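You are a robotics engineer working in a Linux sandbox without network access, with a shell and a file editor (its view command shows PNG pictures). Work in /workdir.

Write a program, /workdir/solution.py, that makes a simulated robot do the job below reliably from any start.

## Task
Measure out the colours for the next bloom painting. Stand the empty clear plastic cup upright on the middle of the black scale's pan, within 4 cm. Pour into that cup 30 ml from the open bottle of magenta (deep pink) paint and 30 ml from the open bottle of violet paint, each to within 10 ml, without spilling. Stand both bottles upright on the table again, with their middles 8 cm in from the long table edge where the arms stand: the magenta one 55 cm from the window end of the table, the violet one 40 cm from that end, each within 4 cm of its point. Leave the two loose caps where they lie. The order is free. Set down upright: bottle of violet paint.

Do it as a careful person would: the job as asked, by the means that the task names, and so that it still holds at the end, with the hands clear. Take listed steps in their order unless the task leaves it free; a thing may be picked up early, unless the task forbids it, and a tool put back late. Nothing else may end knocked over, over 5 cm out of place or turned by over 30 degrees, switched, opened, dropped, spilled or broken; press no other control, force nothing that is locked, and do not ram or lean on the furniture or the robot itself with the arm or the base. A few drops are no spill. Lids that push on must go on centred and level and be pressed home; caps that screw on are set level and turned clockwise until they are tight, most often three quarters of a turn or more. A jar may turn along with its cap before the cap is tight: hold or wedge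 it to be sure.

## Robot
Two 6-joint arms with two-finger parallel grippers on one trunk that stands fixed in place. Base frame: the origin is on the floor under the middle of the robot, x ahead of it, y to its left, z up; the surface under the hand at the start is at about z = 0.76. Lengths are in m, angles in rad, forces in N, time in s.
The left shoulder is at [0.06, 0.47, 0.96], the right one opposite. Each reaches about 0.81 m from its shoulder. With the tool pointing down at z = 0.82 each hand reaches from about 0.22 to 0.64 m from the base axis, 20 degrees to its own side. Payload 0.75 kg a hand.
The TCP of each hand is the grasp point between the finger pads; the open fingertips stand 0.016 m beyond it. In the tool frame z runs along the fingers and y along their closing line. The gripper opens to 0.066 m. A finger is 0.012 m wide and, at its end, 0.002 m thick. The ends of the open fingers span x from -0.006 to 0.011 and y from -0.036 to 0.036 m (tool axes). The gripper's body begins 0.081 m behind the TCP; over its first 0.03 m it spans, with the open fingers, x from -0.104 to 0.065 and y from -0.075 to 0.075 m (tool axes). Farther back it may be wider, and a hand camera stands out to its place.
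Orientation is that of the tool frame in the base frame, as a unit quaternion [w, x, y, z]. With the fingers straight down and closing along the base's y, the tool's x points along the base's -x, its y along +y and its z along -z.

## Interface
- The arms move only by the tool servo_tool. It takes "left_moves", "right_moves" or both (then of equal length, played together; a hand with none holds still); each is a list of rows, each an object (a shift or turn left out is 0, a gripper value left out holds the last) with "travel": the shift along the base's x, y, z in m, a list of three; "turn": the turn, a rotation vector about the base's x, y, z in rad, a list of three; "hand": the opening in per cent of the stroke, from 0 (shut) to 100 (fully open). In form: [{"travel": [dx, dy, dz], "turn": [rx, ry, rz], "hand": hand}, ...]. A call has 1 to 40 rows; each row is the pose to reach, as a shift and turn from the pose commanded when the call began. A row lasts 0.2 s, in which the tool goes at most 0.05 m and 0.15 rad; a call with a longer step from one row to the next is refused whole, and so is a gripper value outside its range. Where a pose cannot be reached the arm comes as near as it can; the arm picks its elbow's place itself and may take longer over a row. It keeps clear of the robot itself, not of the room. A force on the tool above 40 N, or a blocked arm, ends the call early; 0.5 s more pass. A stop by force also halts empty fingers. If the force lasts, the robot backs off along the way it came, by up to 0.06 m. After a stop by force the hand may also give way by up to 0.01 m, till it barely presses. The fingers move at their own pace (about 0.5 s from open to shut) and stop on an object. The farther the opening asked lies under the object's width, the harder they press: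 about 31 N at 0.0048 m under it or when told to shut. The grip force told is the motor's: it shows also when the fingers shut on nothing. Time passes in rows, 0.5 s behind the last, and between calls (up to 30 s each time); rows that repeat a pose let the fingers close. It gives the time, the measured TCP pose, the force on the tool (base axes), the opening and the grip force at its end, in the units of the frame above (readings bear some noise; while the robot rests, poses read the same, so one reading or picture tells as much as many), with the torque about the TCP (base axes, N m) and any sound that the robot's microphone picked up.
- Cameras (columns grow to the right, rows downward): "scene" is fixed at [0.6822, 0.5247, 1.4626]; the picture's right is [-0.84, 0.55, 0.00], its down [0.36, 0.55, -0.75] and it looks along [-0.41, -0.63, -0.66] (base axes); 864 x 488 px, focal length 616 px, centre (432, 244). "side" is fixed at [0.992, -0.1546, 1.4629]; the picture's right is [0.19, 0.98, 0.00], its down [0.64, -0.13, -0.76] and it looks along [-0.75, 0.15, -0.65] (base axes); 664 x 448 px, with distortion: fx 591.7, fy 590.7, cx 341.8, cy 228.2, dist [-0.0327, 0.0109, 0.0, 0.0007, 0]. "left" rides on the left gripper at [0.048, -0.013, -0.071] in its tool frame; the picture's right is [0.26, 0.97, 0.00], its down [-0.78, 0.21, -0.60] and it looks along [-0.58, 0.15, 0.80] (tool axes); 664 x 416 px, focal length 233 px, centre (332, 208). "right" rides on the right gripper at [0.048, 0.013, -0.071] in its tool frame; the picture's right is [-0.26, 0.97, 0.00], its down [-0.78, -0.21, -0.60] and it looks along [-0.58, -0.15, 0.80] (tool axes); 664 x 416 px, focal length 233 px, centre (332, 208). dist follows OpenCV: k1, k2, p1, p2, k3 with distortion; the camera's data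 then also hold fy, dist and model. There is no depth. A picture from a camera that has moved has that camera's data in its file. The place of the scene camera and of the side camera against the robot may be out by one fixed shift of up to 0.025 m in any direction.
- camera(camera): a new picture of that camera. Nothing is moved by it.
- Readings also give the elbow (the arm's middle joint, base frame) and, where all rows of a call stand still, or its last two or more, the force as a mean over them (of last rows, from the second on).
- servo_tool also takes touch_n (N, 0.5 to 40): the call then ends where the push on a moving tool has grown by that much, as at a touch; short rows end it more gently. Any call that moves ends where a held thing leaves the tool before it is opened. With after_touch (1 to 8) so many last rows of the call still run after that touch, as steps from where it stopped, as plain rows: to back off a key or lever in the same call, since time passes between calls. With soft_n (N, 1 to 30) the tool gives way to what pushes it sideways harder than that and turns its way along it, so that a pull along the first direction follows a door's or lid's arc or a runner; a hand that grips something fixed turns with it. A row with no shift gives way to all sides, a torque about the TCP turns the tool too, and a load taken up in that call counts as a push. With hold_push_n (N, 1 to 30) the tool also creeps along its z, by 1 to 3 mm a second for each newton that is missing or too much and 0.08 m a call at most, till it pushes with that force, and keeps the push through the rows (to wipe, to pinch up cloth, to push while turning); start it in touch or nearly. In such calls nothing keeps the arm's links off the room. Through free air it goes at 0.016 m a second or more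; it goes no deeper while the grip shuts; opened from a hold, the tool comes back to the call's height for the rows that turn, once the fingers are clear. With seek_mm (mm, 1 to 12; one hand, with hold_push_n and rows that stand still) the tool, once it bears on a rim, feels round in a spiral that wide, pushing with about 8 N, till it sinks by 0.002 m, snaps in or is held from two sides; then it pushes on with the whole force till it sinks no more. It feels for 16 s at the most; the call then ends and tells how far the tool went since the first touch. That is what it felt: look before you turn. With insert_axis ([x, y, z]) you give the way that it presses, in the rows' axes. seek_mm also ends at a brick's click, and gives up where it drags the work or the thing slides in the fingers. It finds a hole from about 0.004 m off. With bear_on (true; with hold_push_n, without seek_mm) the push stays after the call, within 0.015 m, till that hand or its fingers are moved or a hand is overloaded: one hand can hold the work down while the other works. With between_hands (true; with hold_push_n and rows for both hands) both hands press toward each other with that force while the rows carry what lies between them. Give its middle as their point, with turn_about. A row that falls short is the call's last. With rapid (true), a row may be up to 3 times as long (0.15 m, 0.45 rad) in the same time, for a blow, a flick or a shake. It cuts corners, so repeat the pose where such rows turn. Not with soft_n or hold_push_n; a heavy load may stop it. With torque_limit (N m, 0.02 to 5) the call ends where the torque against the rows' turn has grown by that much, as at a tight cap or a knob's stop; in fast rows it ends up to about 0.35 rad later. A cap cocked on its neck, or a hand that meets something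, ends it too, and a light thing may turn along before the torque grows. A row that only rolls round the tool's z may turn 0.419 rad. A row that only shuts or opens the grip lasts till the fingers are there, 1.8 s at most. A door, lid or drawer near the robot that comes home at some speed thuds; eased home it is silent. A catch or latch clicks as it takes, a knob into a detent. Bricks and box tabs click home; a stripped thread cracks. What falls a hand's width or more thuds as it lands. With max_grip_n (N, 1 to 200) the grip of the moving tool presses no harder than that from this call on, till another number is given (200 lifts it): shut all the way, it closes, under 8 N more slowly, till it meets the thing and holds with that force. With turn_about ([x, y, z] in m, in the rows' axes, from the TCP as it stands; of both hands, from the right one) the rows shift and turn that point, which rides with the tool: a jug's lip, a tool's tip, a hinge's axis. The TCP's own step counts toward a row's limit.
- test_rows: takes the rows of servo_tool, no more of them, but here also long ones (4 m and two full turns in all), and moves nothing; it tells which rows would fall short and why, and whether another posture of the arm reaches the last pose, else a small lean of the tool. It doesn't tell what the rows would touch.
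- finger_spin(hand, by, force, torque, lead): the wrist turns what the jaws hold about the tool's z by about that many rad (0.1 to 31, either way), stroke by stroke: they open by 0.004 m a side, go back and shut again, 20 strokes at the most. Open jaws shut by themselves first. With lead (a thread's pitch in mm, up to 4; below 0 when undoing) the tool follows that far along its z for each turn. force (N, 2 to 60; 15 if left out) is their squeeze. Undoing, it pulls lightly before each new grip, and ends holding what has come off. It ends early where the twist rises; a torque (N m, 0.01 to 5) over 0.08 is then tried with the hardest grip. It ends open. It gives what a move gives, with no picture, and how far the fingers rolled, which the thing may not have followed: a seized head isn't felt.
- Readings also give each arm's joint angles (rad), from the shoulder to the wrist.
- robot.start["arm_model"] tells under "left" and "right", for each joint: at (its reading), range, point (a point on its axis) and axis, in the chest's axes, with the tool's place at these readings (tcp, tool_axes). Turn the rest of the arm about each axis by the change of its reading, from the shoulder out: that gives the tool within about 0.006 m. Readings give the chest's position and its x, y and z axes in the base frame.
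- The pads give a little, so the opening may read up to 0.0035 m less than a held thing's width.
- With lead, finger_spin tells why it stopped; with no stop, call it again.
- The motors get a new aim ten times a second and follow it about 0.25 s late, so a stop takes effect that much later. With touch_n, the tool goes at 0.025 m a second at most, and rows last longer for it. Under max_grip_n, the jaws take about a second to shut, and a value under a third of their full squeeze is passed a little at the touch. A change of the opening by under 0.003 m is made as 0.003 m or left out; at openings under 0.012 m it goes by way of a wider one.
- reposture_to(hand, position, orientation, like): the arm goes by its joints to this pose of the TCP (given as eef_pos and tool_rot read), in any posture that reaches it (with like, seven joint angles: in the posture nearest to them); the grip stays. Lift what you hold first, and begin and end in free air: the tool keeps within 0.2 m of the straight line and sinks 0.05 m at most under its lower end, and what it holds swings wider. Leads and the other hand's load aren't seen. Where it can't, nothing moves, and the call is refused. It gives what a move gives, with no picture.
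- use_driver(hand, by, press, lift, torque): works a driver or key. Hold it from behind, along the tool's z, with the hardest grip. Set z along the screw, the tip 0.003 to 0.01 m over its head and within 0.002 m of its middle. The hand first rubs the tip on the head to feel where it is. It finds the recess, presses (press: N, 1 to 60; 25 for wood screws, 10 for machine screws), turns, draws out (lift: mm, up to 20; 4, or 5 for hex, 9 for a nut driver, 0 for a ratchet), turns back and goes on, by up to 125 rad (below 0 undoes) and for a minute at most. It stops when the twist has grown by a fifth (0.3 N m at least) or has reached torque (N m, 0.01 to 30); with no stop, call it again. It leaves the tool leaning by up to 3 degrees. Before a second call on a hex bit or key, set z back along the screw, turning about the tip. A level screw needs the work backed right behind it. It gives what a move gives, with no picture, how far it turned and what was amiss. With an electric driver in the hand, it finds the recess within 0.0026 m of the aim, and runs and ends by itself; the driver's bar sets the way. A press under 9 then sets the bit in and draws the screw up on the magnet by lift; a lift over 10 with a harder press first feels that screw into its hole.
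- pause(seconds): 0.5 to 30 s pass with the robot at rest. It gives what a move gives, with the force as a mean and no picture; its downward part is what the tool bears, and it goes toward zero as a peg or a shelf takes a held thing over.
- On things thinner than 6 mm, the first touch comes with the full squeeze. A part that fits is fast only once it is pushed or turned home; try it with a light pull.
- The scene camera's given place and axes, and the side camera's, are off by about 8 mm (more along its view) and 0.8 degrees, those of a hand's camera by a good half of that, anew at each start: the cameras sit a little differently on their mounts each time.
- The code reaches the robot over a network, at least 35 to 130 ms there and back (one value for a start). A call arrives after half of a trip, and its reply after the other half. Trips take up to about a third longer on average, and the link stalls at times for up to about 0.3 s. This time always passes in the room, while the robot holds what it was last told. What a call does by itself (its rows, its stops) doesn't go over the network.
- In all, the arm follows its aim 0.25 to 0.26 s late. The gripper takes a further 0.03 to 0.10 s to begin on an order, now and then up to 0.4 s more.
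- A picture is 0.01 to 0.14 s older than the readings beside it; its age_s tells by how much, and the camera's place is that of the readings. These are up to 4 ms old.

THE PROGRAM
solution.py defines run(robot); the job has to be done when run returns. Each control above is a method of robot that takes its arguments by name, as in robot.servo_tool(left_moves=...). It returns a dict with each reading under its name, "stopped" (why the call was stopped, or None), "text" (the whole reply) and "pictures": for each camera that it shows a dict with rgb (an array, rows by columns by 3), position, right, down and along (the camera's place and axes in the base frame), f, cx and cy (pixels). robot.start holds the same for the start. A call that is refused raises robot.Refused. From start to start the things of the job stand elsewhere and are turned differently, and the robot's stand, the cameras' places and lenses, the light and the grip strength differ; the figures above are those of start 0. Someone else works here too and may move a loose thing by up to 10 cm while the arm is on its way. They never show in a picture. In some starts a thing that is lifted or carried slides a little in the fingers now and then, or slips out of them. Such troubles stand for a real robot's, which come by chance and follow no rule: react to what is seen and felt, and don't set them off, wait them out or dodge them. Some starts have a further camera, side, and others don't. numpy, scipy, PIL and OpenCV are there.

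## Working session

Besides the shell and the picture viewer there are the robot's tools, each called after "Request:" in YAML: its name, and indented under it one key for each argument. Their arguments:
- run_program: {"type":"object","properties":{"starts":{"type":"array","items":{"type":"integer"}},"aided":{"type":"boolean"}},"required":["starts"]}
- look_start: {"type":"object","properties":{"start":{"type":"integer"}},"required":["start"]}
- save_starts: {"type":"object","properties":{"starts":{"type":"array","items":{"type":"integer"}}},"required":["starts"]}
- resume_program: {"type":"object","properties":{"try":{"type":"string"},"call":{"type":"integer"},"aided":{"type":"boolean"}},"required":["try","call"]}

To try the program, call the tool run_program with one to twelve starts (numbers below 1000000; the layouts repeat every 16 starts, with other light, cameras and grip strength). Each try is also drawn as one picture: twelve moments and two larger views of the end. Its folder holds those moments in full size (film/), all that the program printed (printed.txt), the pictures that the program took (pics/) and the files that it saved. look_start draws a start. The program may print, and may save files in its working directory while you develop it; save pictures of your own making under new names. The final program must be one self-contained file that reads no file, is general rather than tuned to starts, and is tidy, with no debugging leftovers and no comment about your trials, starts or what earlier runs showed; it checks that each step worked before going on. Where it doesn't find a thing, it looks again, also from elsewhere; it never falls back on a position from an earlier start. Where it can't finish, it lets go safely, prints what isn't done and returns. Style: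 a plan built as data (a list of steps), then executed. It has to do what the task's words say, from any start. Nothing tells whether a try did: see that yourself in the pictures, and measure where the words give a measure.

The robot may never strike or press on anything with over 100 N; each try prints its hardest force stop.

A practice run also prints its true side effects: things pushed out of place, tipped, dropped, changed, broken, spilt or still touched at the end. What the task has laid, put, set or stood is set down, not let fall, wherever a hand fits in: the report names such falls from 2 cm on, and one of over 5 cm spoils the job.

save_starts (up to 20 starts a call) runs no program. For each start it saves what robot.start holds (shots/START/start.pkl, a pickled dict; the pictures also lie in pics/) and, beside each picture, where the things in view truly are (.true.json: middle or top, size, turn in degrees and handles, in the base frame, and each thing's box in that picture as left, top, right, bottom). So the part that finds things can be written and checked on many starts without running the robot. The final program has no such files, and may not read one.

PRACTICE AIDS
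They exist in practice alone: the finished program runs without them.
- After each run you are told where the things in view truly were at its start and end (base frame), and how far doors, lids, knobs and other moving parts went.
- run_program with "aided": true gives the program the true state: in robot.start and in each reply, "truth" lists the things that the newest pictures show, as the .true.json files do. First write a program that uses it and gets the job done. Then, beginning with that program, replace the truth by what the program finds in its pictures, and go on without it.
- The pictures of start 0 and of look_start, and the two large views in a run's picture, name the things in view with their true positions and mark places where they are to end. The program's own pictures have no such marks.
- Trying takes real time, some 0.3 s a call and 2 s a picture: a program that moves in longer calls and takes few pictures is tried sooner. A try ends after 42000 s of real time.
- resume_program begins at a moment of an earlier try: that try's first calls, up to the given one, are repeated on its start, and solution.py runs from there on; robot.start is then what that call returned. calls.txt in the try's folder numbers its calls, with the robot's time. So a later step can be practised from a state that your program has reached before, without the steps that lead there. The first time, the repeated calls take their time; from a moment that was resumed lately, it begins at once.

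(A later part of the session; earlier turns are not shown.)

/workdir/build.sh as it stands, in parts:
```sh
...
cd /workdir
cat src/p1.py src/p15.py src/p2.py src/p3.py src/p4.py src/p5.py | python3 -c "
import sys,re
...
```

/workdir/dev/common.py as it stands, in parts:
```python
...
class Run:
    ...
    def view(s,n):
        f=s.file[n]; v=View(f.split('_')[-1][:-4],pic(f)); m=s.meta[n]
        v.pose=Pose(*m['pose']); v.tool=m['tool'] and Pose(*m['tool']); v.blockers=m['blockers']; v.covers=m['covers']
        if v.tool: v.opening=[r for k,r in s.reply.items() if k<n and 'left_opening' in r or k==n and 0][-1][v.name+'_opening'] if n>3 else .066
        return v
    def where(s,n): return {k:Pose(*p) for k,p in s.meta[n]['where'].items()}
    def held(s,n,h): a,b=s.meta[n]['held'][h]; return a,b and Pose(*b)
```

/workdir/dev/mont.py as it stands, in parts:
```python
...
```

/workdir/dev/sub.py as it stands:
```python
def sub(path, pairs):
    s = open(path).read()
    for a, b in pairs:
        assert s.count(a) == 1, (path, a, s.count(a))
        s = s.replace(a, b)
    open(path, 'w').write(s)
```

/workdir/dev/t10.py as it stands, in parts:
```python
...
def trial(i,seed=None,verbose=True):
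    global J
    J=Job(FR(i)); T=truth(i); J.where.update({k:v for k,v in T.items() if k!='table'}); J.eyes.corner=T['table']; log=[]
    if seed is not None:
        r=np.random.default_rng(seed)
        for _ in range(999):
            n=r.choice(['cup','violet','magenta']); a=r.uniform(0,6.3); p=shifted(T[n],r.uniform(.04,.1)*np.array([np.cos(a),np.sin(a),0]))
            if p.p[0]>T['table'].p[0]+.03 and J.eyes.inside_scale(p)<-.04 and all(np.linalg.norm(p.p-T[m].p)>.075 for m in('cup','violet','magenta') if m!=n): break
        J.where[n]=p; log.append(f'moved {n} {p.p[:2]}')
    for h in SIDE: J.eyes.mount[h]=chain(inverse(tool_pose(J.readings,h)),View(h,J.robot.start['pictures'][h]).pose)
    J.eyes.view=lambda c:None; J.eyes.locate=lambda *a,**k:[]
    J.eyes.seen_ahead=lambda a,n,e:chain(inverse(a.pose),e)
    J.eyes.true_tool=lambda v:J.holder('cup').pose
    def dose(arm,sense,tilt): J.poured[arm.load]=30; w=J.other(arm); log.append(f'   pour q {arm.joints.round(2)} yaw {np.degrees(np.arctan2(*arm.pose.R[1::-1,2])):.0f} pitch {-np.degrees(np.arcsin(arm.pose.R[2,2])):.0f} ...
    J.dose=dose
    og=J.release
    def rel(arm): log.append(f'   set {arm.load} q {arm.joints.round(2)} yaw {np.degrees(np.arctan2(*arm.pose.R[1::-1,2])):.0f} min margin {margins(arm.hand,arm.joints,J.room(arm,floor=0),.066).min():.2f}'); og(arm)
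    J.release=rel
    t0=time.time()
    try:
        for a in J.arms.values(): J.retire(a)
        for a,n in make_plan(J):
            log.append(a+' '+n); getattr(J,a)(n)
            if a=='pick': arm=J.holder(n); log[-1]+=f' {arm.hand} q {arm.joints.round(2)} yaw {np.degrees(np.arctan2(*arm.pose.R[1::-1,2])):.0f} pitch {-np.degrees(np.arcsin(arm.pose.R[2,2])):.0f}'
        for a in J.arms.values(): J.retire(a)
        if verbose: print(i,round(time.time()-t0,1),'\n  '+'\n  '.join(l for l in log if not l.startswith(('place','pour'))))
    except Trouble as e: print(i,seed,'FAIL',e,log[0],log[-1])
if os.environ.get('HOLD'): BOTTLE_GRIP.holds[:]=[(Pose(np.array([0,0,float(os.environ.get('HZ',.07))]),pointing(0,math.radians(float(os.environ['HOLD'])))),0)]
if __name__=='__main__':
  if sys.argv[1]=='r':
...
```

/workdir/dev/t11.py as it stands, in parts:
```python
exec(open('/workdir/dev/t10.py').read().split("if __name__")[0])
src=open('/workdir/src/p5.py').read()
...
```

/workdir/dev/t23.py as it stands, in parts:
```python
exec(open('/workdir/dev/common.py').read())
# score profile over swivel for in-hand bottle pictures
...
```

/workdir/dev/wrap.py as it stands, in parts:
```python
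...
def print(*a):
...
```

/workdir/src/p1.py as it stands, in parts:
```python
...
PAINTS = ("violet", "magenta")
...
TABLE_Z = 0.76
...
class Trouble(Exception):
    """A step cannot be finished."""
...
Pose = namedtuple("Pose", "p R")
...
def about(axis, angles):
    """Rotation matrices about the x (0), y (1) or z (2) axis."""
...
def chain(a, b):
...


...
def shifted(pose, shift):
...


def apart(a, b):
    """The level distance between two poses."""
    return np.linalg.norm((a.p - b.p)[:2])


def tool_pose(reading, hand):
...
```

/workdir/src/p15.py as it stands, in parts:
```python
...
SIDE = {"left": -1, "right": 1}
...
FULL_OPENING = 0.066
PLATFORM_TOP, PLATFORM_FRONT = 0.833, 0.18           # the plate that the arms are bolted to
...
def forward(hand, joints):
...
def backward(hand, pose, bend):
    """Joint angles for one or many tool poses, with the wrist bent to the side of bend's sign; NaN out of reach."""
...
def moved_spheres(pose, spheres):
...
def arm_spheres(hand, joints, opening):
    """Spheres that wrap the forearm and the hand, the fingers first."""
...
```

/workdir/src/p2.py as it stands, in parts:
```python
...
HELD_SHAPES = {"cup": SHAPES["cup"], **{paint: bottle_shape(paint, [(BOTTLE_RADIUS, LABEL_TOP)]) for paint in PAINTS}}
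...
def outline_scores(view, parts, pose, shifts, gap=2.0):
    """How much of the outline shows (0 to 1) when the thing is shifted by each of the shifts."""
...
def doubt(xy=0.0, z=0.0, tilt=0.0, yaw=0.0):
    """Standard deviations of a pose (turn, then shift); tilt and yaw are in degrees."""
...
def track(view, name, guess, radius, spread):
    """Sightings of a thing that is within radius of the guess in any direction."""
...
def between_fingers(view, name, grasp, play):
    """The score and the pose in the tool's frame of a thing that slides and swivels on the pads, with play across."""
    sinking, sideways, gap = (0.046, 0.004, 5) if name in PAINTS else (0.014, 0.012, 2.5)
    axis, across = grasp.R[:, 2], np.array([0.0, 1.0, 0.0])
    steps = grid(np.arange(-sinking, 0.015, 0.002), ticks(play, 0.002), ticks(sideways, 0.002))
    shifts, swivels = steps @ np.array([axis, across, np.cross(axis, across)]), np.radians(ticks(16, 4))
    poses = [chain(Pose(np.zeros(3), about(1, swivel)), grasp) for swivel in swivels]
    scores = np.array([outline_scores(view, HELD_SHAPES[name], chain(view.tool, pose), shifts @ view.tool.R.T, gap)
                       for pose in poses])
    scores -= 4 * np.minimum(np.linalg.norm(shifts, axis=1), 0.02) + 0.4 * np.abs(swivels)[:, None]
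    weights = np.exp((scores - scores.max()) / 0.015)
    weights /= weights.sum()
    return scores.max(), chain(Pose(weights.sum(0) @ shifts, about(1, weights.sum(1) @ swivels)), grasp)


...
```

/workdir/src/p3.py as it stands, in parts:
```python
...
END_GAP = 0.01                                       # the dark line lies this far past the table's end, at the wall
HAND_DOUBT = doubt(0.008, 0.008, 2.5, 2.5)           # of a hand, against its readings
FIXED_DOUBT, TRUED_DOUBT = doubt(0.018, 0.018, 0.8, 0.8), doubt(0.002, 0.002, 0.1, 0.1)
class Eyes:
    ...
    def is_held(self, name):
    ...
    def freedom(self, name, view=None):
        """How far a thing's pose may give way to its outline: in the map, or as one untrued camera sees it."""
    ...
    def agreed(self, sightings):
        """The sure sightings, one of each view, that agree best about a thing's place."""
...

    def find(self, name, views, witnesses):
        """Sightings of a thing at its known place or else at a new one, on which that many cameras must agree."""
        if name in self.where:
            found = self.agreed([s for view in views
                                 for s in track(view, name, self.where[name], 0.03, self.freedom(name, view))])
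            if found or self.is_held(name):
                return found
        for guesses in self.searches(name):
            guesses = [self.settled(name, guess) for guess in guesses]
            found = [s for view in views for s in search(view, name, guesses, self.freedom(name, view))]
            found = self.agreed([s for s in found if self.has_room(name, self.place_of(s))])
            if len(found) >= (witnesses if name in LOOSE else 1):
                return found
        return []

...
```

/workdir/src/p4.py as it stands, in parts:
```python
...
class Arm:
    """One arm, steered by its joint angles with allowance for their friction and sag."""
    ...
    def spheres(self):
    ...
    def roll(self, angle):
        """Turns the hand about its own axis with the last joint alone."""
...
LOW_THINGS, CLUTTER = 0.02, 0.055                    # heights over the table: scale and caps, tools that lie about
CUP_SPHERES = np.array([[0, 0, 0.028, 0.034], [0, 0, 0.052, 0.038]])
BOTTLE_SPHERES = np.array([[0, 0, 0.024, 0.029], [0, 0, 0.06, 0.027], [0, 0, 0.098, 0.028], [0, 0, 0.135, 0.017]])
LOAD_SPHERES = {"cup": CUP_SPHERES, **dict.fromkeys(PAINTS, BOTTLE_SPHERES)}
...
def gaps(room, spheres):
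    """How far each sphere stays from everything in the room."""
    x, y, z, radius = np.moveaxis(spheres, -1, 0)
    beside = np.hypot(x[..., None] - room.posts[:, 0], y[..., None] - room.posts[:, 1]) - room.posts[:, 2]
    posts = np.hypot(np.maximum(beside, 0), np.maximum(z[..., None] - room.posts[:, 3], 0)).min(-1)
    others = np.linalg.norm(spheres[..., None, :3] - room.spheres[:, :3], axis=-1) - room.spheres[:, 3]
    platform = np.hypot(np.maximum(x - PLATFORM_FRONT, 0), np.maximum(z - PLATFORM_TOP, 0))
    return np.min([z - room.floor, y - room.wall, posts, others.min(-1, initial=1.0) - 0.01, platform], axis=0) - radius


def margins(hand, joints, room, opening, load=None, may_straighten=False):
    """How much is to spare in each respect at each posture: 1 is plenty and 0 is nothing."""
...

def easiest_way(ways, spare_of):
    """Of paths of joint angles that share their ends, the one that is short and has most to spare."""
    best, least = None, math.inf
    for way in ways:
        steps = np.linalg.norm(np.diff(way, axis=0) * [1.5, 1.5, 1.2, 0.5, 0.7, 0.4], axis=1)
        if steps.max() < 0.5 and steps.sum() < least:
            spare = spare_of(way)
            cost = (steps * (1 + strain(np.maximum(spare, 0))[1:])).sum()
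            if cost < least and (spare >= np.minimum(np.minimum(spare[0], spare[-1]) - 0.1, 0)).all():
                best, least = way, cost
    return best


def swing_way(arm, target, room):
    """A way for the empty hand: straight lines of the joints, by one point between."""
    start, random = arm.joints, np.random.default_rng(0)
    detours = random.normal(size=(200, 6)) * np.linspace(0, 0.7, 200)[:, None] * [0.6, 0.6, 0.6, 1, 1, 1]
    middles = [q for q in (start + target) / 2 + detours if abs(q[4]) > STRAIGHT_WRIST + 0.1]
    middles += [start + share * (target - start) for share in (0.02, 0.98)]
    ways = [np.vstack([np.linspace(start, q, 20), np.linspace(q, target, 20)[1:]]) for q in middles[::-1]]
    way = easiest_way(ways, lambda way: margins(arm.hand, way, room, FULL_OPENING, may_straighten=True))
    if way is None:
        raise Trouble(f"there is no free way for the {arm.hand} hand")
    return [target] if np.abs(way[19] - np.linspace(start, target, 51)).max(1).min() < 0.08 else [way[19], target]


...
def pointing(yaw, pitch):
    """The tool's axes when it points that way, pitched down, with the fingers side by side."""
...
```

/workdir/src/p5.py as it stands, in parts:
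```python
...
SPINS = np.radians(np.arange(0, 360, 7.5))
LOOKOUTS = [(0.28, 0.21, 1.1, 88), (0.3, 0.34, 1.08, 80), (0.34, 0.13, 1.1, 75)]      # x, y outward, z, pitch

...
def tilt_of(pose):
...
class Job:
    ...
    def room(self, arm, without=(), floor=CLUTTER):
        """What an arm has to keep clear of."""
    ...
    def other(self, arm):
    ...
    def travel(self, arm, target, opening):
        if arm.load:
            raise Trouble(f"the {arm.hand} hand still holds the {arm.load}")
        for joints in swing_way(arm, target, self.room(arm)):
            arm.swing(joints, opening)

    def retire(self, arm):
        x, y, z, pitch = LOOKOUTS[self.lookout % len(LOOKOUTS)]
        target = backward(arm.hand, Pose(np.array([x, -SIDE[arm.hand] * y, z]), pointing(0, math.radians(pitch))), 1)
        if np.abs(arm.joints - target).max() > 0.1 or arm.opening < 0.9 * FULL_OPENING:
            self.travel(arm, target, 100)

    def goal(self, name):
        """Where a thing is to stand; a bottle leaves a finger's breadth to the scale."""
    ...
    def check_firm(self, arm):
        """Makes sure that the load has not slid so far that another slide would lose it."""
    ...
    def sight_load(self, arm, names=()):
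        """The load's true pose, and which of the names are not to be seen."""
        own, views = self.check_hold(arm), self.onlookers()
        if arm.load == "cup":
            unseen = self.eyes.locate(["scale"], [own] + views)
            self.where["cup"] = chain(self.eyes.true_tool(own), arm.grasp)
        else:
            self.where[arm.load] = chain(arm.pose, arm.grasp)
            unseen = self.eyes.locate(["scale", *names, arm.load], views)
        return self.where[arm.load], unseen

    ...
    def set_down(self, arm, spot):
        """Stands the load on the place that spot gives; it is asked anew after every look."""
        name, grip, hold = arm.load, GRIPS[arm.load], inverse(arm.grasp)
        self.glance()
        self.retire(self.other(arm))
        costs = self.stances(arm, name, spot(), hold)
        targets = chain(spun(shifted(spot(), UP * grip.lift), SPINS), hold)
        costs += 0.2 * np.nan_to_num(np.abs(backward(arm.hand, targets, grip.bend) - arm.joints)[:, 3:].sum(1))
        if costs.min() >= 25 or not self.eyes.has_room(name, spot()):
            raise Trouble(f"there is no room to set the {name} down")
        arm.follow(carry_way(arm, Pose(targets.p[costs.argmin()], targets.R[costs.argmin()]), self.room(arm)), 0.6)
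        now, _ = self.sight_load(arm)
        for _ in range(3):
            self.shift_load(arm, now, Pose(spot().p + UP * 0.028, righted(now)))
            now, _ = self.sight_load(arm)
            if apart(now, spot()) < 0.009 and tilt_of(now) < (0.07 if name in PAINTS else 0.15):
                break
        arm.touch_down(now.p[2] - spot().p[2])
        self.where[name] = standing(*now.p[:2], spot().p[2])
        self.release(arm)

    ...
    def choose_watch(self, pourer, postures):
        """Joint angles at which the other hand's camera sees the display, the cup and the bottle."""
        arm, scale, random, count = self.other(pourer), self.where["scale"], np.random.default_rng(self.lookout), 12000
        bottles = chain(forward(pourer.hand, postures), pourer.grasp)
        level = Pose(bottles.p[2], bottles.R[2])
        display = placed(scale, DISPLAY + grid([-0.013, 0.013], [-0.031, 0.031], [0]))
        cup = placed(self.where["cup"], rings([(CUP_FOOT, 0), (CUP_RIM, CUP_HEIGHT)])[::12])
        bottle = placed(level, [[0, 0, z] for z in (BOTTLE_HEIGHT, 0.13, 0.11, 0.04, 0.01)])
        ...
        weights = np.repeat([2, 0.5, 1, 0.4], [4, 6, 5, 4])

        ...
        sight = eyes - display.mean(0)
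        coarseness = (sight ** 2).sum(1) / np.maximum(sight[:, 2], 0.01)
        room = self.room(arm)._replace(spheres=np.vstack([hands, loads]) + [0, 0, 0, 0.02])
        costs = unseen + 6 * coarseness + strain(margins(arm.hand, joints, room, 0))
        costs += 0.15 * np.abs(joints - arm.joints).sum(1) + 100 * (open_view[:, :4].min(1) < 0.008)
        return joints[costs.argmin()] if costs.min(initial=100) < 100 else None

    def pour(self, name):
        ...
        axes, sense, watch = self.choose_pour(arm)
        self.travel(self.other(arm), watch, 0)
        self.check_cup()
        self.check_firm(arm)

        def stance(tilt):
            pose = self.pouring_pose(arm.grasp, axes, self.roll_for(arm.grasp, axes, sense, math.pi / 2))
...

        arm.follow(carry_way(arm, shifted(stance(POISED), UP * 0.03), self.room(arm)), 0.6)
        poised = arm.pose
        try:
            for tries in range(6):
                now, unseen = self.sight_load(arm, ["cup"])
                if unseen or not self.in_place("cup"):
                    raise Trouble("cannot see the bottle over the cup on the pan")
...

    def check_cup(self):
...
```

```bash
cd /workdir && export OMP_NUM_THREADS=1 OPENBLAS_NUM_THREADS=1 && grep -A14 "^#27[0-9].*p\|#27[0-9] fingers" runs/021_start111/dev.txt | cut -c1-150 | head -20; cat > dev/t24.py <<'EOF'
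exec(open('/workdir/dev/common.py').read())
def held_cases(r):
    """(n, hand, name, first grasp, grasp, arm pose, [view numbers]) for each sight_load of a bottle"""
    first=None; ns=sorted(r.file); cam=lambda n:r.file[n].split('_')[-1][:-4]
    for n in ns:
        if cam(n) not in SIDE: continue
        nm,g=r.held(n,cam(n))
        if nm not in PAINTS:
            if first and first[2]==cam(n): first=None
            continue
        if first is None or first[0]!=nm: first=(nm,g,cam(n))
        vs=[]; m=n+1
        while m in r.file and len(vs)<3 and cam(m) not in [cam(x) for x in vs]+[cam(n)]: vs.append(m); m+=1
        if len(vs)>1 and n-1 not in r.file and (n-3 not in r.reply or r.reply[n-3].get(cam(n)+'_opening',0)>0 and n-2 in r.file and cam(n-2)!=cam(n) or n-2 not in r.file):
            rd=[q for k,q in r.reply.items() if k<n and 'left_opening' in q][-1]
            yield n,cam(n),nm,first[1],r.held(vs[0],cam(n))[1],tool_pose(rd,cam(n)),vs
def runs(ids=(12,14,15,16,19,20,21)):
    return [os.path.basename(d).replace('_start',':') for d in sorted(glob.glob('/workdir/runs/0*_start*')) if int(os.path.basename(d)[:3]) in ids]
SW=np.radians([-30,-15,0,15,30,45])
if __name__=='__main__':
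  out=[]
  for k in runs()[int(sys.argv[1])::2]:
    r=Run(k)
    for n,h,nm,g0,g,tool,vs in held_cases(r):
        views=[r.view(m) for m in vs]; g=chain(Pose(np.zeros(3),g0.R@g.R.T),g); t0=time.time()
        sc=[[max((s.score for s in track(v,nm,chain(tool,chain(Pose(np.zeros(3),about(1,a)),g)),0.045,doubt(.02,.02,4,4))),default=0) for v in views] for a in SW]
        out.append((k,n,nm,np.array(sc),time.time()-t0))
  pickle.dump(out,open(f'/tmp/sw{sys.argv[1]}.pkl','wb'))
EOF
(python3 dev/t24.py 0 & python3 dev/t24.py 1; wait); python3 - <<'EOF'
import pickle,numpy as np
np.set_printoptions(linewidth=220,suppress=True,precision=2)
a=pickle.load(open('/tmp/sw0.pkl','rb'))+pickle.load(open('/tmp/sw1.pkl','rb')); print(len(a),np.mean([x[4] for x in a]))
print('best view at nominal',np.percentile([x[3][2].max() for x in a],[0,1,5,25,50,75]))
for k,n,nm,sc,t in sorted(a,key=lambda x:x[:2]):
    m=np.maximum(sc-.3,0).sum(1)
    if m.argmax()!=2 and m.max()-m[2]>.03 or sc[2].max()<.56 or k=='021:102': print(k,n,nm[0],m,sc[2],sc[m.argmax()])
EOF
```

```text
  #273 fingers magenta 0.44 [-4  0 -1] -2 open 0.066 None None
  #275 fingers magenta 0.43 [-3  0  2] 0 open 0.0467 None None
  #277 fingers magenta 0.33 [41  0 20] 0 open 0.0476 None None
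Trouble: the magenta has slid in the fingers.
  #282 loc scale [0.413 0.037 0.769] t0; violet [ 0.338 -0.245  0.834] t0; cup [0.436 0.041 0.813] t0 
  #285 fingers magenta 0.31 [40  2 19] 1 open 0.0476 None None
  #288 loc scale [0.413 0.037 0.769] t0; magenta [0.369 0.282 0.917] t5 
  #289 reach miss [ 0  0 -2] 0.2
  #290 fingers magenta 0.32 [41  0 20] 0 open 0.0476 None None
  #293 loc scale [0.413 0.037 0.769] t0; magenta [0.369 0.282 0.857] t1 
  #299 touched 0.023 None
#302 t=212 survey None
  #309 loc scale [0.414 0.036 0.769] t0; magenta [0.37  0.283 0.834] t0; violet [ 0.34  -0.245  0.834] t0; cup [0.437 0.04  0.813] t0 
#309 t=219 pick magenta
  #313 loc scale [0.413 0.037 0.769] t0; violet [ 0.339 -0.245  0.834] t0; magenta [0.369 0.284 0.834] t0; cup [0.436 0.04  0.814] t0 
  #317 ahead left magenta (array([ 52,  -8, 114]), 'magenta [0.364 0.274 0.846] t1')
  #318 reach miss [ 0  0 -2] 0.6
89 0.42996867051285304
best view at nominal [0.28 0.46 0.65 0.72 0.77 0.83]
012:7 189 v [0.08 0.78 0.69 0.24 0.   0.  ] [0.71 0.58 0.  ] [0.68 0.7  0.  ]
012:7 356 m [0.   0.53 0.43 0.   0.   0.  ] [0.73 0.28 0.29] [0.73 0.25 0.39]
012:8 231 m [0.02 0.93 0.59 0.14 0.   0.  ] [0.47 0.72 0.28] [0.42 0.71 0.7 ]
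012:8 339 m [0.   0.76 0.71 0.08 0.   0.  ] [0.29 0.83 0.48] [0.33 0.82 0.51]
012:9 334 m [0.19 1.15 0.91 0.36 0.   0.  ] [0.75 0.76 0.3 ] [0.72 0.75 0.58]
015:11 331 m [0.05 0.25 0.25 0.03 0.   0.  ] [0.54 0.19 0.31] [0.54 0.19 0.31]
015:54 107 v [0.16 0.73 0.57 0.25 0.01 0.  ] [0.38 0.69 0.39] [0.3  0.7  0.63]
021:102 198 v [0.   0.27 1.13 0.12 0.   0.  ] [0.92 0.81 0.  ] [0.92 0.81 0.  ]
021:102 257 m [0.   0.21 0.84 0.39 0.   0.  ] [0.8  0.64 0.14] [0.8  0.64 0.14]
021:102 317 m [0.   0.   0.19 1.13 0.95 0.  ] [0.15 0.25 0.49] [0.8  0.72 0.51]
021:102 324 m [0.   0.   0.   1.08 1.02 0.05] [0.23 0.23 0.28] [0.82 0.75 0.41]
021:103 415 m [0.   1.24 1.21 0.11 0.   0.  ] [0.71 0.72 0.67] [0.69 0.73 0.72]
021:107 377 m [0.16 0.84 0.8  0.29 0.02 0.  ] [0.61 0.77 0.32] [0.63 0.75 0.37]
021:112 374 m [0.   0.55 0.5  0.07 0.   0.  ] [0.78 0.   0.32] [0.76 0.   0.39]
```

```bash
cd /workdir && export OMP_NUM_THREADS=1 OPENBLAS_NUM_THREADS=1 && python3 - <<'EOF'
import sys; sys.path.insert(0,'dev')
from sub import sub
sub('src/p1.py',[
('''def apart(a, b):''','''def swivelled(grasp, angle):
    """A pose in the tool's frame, turned about the line along which the fingers close."""
    return chain(Pose(np.zeros(3), about(1, angle)), grasp)


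def apart(a, b):'''),
])
sub('src/p2.py',[
('''    poses = [chain(Pose(np.zeros(3), about(1, swivel)), grasp) for swivel in swivels]
    scores = np.array([outline_scores(view, HELD_SHAPES[name], chain(view.tool, pose), shifts @ view.tool.R.T, gap)
                       for pose in poses])
''','''    poses = [chain(view.tool, swivelled(grasp, swivel)) for swivel in swivels]
    scores = np.array([outline_scores(view, HELD_SHAPES[name], pose, shifts @ view.tool.R.T, gap) for pose in poses])
'''),
('''chain(Pose(weights.sum(0) @ shifts, about(1, weights.sum(1) @ swivels)), grasp)''','''shifted(swivelled(grasp, weights.sum(1) @ swivels), weights.sum(0) @ shifts)'''),
])
sub('src/p3.py',[
('''            found = self.agreed([s for view in views
                                 for s in track(view, name, self.where[name], 0.03, self.freedom(name, view))])
            if found or self.is_held(name):
''','''            found = self.near(name, views, self.where[name])
            if found or self.is_held(name):
'''),
('''    def find(self, name, views, witnesses):
''','''    def near(self, name, views, guess):
        radius = 0.045 if self.is_held(name) else 0.03
        return self.agreed([s for view in views for s in track(view, name, guess, radius, self.freedom(name, view))])

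    def expect_load(self, arm, views):
        """Puts a held bottle on the map where the readings say, swivelled on the pads as the cameras see it."""
        guesses = {swivel: chain(arm.pose, swivelled(arm.grasp, swivel)) for swivel in SWIVELS}
        merits = {swivel: sum(s.score - 0.3 for s in self.near(arm.load, views, guess)) - 0.5 * abs(swivel)
                  for swivel, guess in guesses.items()}
        self.where[arm.load] = guesses[max(merits, key=merits.get)]

    def find(self, name, views, witnesses):
'''),
('''HAND_DOUBT = ''','''SWIVELS = np.radians([-30, -15, 0, 15, 30])
HAND_DOUBT = '''),
])
sub('src/p4.py',[
('''def easiest_way(ways, spare_of):''','''def is_free(hand, joints, room, opening, load=None):
    """Whether a posture can be taken without touching anything, however near to the table it comes."""
    return margins(hand, joints, room._replace(floor=TABLE_Z), opening, load).min() > -0.15


def easiest_way(ways, spare_of):'''),
('''    if way is None:
        raise Trouble(f"there is no free way to carry''','''    if way is None or not is_free(arm.hand, way[-1], room, arm.opening, load):
        raise Trouble(f"there is no free way to carry'''),
])
sub('src/p5.py',[
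('''        for joints in swing_way(arm, target, self.room(arm)):
''','''        room = self.room(arm)
        if not is_free(arm.hand, target, room, FULL_OPENING * opening / 100):
            raise Trouble(f"there is no room for the {arm.hand} hand where it is to go")
        for joints in swing_way(arm, target, room):
'''),
('''        x, y, z, pitch = LOOKOUTS[self.lookout % len(LOOKOUTS)]
        target = backward(arm.hand, Pose(np.array([x, -SIDE[arm.hand] * y, z]), pointing(0, math.radians(pitch))), 1)
''','''        """Takes an empty hand to the lookout in turn, or to the next one that is free."""
        for x, y, z, pitch in np.roll(LOOKOUTS, -self.lookout, axis=0):
            lookout = Pose(np.array([x, -SIDE[arm.hand] * y, z]), pointing(0, math.radians(pitch)))
            target = backward(arm.hand, lookout, 1)
            if is_free(arm.hand, target, self.room(arm), FULL_OPENING):
                break
'''),
('''            self.where[arm.load] = chain(arm.pose, arm.grasp)
''','''            self.eyes.expect_load(arm, views)
'''),
('''            now, _ = self.sight_load(arm)
            if apart(now, spot()) < 0.009 and tilt_of(now) < (0.07 if name in PAINTS else 0.15):
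                break
''','''            now, unseen = self.sight_load(arm)
            if apart(now, spot()) < 0.009 and tilt_of(now) < (0.07 if name in PAINTS else 0.15):
                break
        if name in unseen or tilt_of(now) > 0.25:
            raise Trouble(f"the {name} is not seen to hang upright")
'''),
('''        self.travel(self.other(arm), watch, 0)
        self.check_cup()
        self.check_firm(arm)

''','''
'''),
('''        poised = arm.pose
        try:
''','''        poised = arm.pose
        self.check_firm(arm)
        self.travel(self.other(arm), watch, 0)
        try:
'''),
('''        bottles = chain(forward(pourer.hand, postures), pourer.grasp)
''','''        bottles = chain(forward(pourer.hand, postures), pourer.grasp)
'''),
])
sub('dev/t10.py',[("J.eyes.view=lambda c:None;","J.eyes.expect_load=lambda a,v:J.where.update({a.load:chain(a.pose,a.grasp)}); J.lookout=int(os.environ.get('LOOK',0)); J.eyes.view=lambda c:None;"),
("    for h in SIDE: J.eyes.mount[h]","    if os.environ.get('ATGOAL'): J.where.update({n:J.goal(n) for n in PAINTS})\n    for h in SIDE: J.eyes.mount[h]"),
("    if seed is not None:","    log.append('')\n    if seed is not None:"),("log[0],log[-1]","log[1],log[-1]")])
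EOF
./build.sh; python3 dev/lint.py | grep -v "unused local"; sed -n '/def pour(self/,/def check_cup/p' src/p5.py
for g in "" 1; do (for l in 0 1 2; do LOOK=$l ATGOAL=$g python3 dev/t10.py q $(seq 0 15) | sed "s/^/goal=$g look=$l /" | cut -c1-130; done > /tmp/g$g.txt) & done; wait; cat /tmp/g.txt /tmp/g1.txt
```

```text
1538 solution.py
unused globals {'run', 'LABEL_TOP'}
Trouble unused methods []
View unused methods []
Eyes unused methods []
Gauge unused methods []
Arm unused methods []
Job unused methods ['pick', 'place', 'pour']
stored only set()
    def pour(self, name):
        arm = self.holder(name)
        self.check_cup()
        axes, sense, watch = self.choose_pour(arm)

        def stance(tilt):
            pose = self.pouring_pose(arm.grasp, axes, self.roll_for(arm.grasp, axes, sense, math.pi / 2))
            return rolled(pose, self.roll_for(arm.grasp, axes, sense, tilt))

        arm.follow(carry_way(arm, shifted(stance(POISED), UP * 0.03), self.room(arm)), 0.6)
        poised = arm.pose
        self.check_firm(arm)
        self.travel(self.other(arm), watch, 0)
        try:
            for tries in range(6):
                now, unseen = self.sight_load(arm, ["cup"])
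                if unseen or not self.in_place("cup"):
                    raise Trouble("cannot see the bottle over the cup on the pan")
                wanted = chain(stance(FIRST_TILT), arm.grasp)
                if np.linalg.norm(placed(wanted, MOUTH) - placed(now, MOUTH)) < 0.007 + 0.001 * tries:
                    true_axes = now.R @ arm.grasp.R.T
                    return self.dose(arm, sense, abs(self.roll_for(arm.grasp, true_axes, sense, LAST_TILT)))
                self.shift_load(arm, now, wanted)
            raise Trouble("the bottle does not come to rest over the cup")
        finally:
            if holds_load(arm):
                arm.line(poised)

    def check_cup(self):
```

```bash
cd /workdir && export OMP_NUM_THREADS=1 OPENBLAS_NUM_THREADS=1 && cat > dev/t25.py <<'EOF'
exec(open('/workdir/dev/t10.py').read().split("if __name__")[0])
import collections,inspect
G=collections.defaultdict(list); _f=Arm.follow
def follow2(self,path,pace=1,opening=None):
    room=J.room(self); op=self.opening if opening is None else max(opening*.00066,0)
    sp=arm_spheres(self.hand,path,op)
    if self.load: sp=np.concatenate([sp,moved_spheres(forward(self.hand,path),moved_spheres(self.grasp,LOAD_SPHERES[self.load]))],axis=-2)
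    g=(np.linalg.norm(sp[...,None,:3]-room.spheres[:,:3],axis=-1)-room.spheres[:,3]-sp[...,3:]).min()
    st=[f.function for f in inspect.stack()]; key='/'.join(f for f in st[::-1] if f in('pick','pour','place','retire','travel','shift_load'))
    G[key].append((round(g*1e3),CUR,self.hand,self.load or J.other(self).load)); _f(self,path,pace,opening)
Arm.follow=follow2
for CUR in range(16): trial(CUR,None,False)
print(os.environ.get('LOOK'),os.environ.get('ATGOAL'),'; '.join(f'{k} {[x[0] for x in sorted(v)[:4]]} {sorted(v)[0][1:]}' for k,v in G.items() if min(v)[0]<55))
EOF
for g in "" 1; do (for l in 0 1 2; do LOOK=$l ATGOAL=$g python3 dev/t25.py; done > /tmp/g$g.txt) & done; wait; cat /tmp/g.txt /tmp/g1.txt
```

```text
0  pick/travel [52, 91, 158, 158] (13, 'left', None); pour/travel [54, 55, 55, 55] (0, 'left', 'violet'); place/retire/travel [40, 40, 40, 41] (0, 'left', 'violet')
1  
2  retire/travel [29, 29, 31, 31] (15, 'left', None); pick/travel [46, 64, 72, 75] (13, 'left', None); place [22, 28, 38, 39] (4, 'left', 'magenta'); place/shift_load [22, 35, 40, 40] (4, 'left', 'magenta'); pick/retire/travel [48, 52, 81, 82] (0, 'left', None); pour/travel [43, 45, 45, 55] (7, 'left', 'violet'); place/retire/travel [41, 43, 45, 45] (2, 'left', 'violet')
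0 1 pour [51, 59, 59, 64] (2, 'left', 'magenta'); pour/travel [47, 51, 54, 54] (7, 'left', 'violet'); pour/shift_load [51, 59, 59, 64] (2, 'left', 'magenta'); place/retire/travel [25, 38, 38, 40] (7, 'left', 'violet')
1 1 Traceback (most recent call last):
  File "/workdir/dev/t25.py", line 13, in <module>
    print(os.environ.get('LOOK'),os.environ.get('ATGOAL'),'; '.join(f'{k} {[x[0] for x in sorted(v)[:4]]} {sorted(v)[0][1:]}' for k,v in G.items() if min(v)[0]<55))
                                                          ~~~~~~~~~^^^^^^^^^^^^^^^^^^^^^^^^^^^^^^^^^^^^^^^^^^^^^^^^^^^^^^^^^^^^^^^^^^^^^^^^^^^^^^^^^^^^^^^^^^^^^^^^
  File "/workdir/dev/t25.py", line 13, in <genexpr>
    print(os.environ.get('LOOK'),os.environ.get('ATGOAL'),'; '.join(f'{k} {[x[0] for x in sorted(v)[:4]]} {sorted(v)[0][1:]}' for k,v in G.items() if min(v)[0]<55))
                                                                                          ~~~~~~^^^
TypeError: '<' not supported between instances of 'str' and 'NoneType'
```

```bash
cd /workdir && export OMP_NUM_THREADS=1 OPENBLAS_NUM_THREADS=1 && python3 - <<'EOF'
import sys; sys.path.insert(0,'dev')
from sub import sub
sub('src/p4.py',[
('''    platform = np.hypot(np.maximum(x - PLATFORM_FRONT, 0), np.maximum(z - PLATFORM_TOP, 0))
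    return np.min([z - room.floor, y - room.wall, posts, others.min(-1, initial=1.0) - 0.01, platform], axis=0) - radius
''','''    others = others.min(-1, initial=1.0) - BETWEEN_ARMS
    platform = np.hypot(np.maximum(x - PLATFORM_FRONT, 0), np.maximum(z - PLATFORM_TOP, 0))
    return np.min([z - room.floor, y - room.wall, posts, others, platform], axis=0) - radius
'''),
('''CUP_SPHERES = np''','''BETWEEN_ARMS = 0.025                                 # further room, as neither arm is quite where it is read
CUP_SPHERES = np'''),
])
sub('src/p5.py',[('+ [0, 0, 0, 0.02])','+ [0, 0, 0, 0.01])'),('(0.34, 0.13, 1.1, 75)','(0.34, 0.15, 1.1, 75)')])
sub('dev/t25.py',[("self.load or J.other(self).load)","self.load or J.other(self).load or '')")])
EOF
for g in "" 1; do (for l in 0 1 2; do LOOK=$l ATGOAL=$g python3 dev/t25.py; done > /tmp/g$g.txt) & done; wait; cat /tmp/g.txt /tmp/g1.txt
```

```text
0  place/retire/travel [47, 48, 49, 49] (14, 'left', 'violet')
1  
2  retire/travel [47, 47, 50, 50] (15, 'left', ''); pick/travel [47, 88, 91, 129] (13, 'left', ''); place [34, 42, 50, 51] (4, 'left', 'magenta'); place/shift_load [34, 44, 51, 51] (4, 'left', 'magenta'); pour/travel [46, 47, 48, 59] (7, 'left', 'violet'); place/retire/travel [45, 46, 47, 48] (2, 'left', 'violet')
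0 1 place/retire/travel [45, 46, 47, 48] (11, 'left', 'violet')
1 1 
2 1 retire/travel [47, 47, 50, 50] (15, 'left', ''); pick/travel [53, 58, 58, 91] (15, 'left', ''); pick [44, 51, 51, 56] (15, 'left', 'magenta'); place [43, 51, 51, 56] (15, 'left', 'magenta'); place/shift_load [44, 51, 51, 56] (15, 'left', 'magenta'); pour [43, 51, 51, 56] (15, 'left', 'magenta'); pour/travel [53, 59, 67, 73] (7, 'left', 'violet'); place/retire/travel [45, 53, 58, 59] (2, 'left', 'violet')
```

```bash
cd /workdir && export OMP_NUM_THREADS=1 OPENBLAS_NUM_THREADS=1 && (python3 dev/t10.py r 0 128 > /tmp/a.txt & python3 dev/t10.py r 128 256 > /tmp/b.txt; wait); cat /tmp/a.txt /tmp/b.txt | cut -c1-170; python3 - <<'EOF'
import pickle,numpy as np
a,steps,sw=pickle.load(open('/tmp/prof0.pkl','rb')); a+=pickle.load(open('/tmp/prof1.pkl','rb'))[0]
keep=np.abs(sw)<.29; o=[]
for k,n,nm,op,sc in sorted(a,key=lambda x:x[:2]):
    s=sc[keep]-4*np.minimum(np.linalg.norm(steps,axis=1),.02)-.4*np.abs(sw[keep])[:,None]; w=np.exp((s-s.max())/.015); w/=w.sum()
    d=-(w.sum(0)@steps)[0]
    if d>.011 and s.max()>.22: o.append(f'{k}@{n}{nm[0]}:{d*1e3:.0f}')
print(' '.join(o))
EOF
```

```text
012:4@185m:29 012:4@193m:29 012:4@195m:31 012:4@200m:30 012:4@282m:30 012:4@287m:30 012:4@292m:30 015:13@65v:31 015:13@73v:32 015:13@75v:33 015:13@80v:35 015:13@161v:41 015:13@166v:41 020:116@384m:11 021:102@308m:22 021:105@84v:11 021:111@277m:46 021:111@285m:45 021:111@290m:46
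```

```bash
cd /workdir; ls; cat build.sh; wc -l src/*.py dev/wrap.py
```

```text
build.sh
dev
pics
runs
shots
solution.py
src
start0
#!/bin/bash
cd /workdir
cat src/p1.py src/p15.py src/p2.py src/p3.py src/p4.py src/p5.py | python3 -c "
import sys,re
print(re.sub(r'\n{4,}','\n\n\n',sys.stdin.read()).rstrip())" > solution.py
[ "$1" = dev ] && cat dev/wrap.py >> solution.py
python3 -c "import ast;ast.parse(open('/workdir/solution.py').read())" && wc -l solution.py
   96 src/p1.py
   94 src/p15.py
  386 src/p2.py
  228 src/p3.py
  234 src/p4.py
  504 src/p5.py
   79 dev/wrap.py
 1621 total
```

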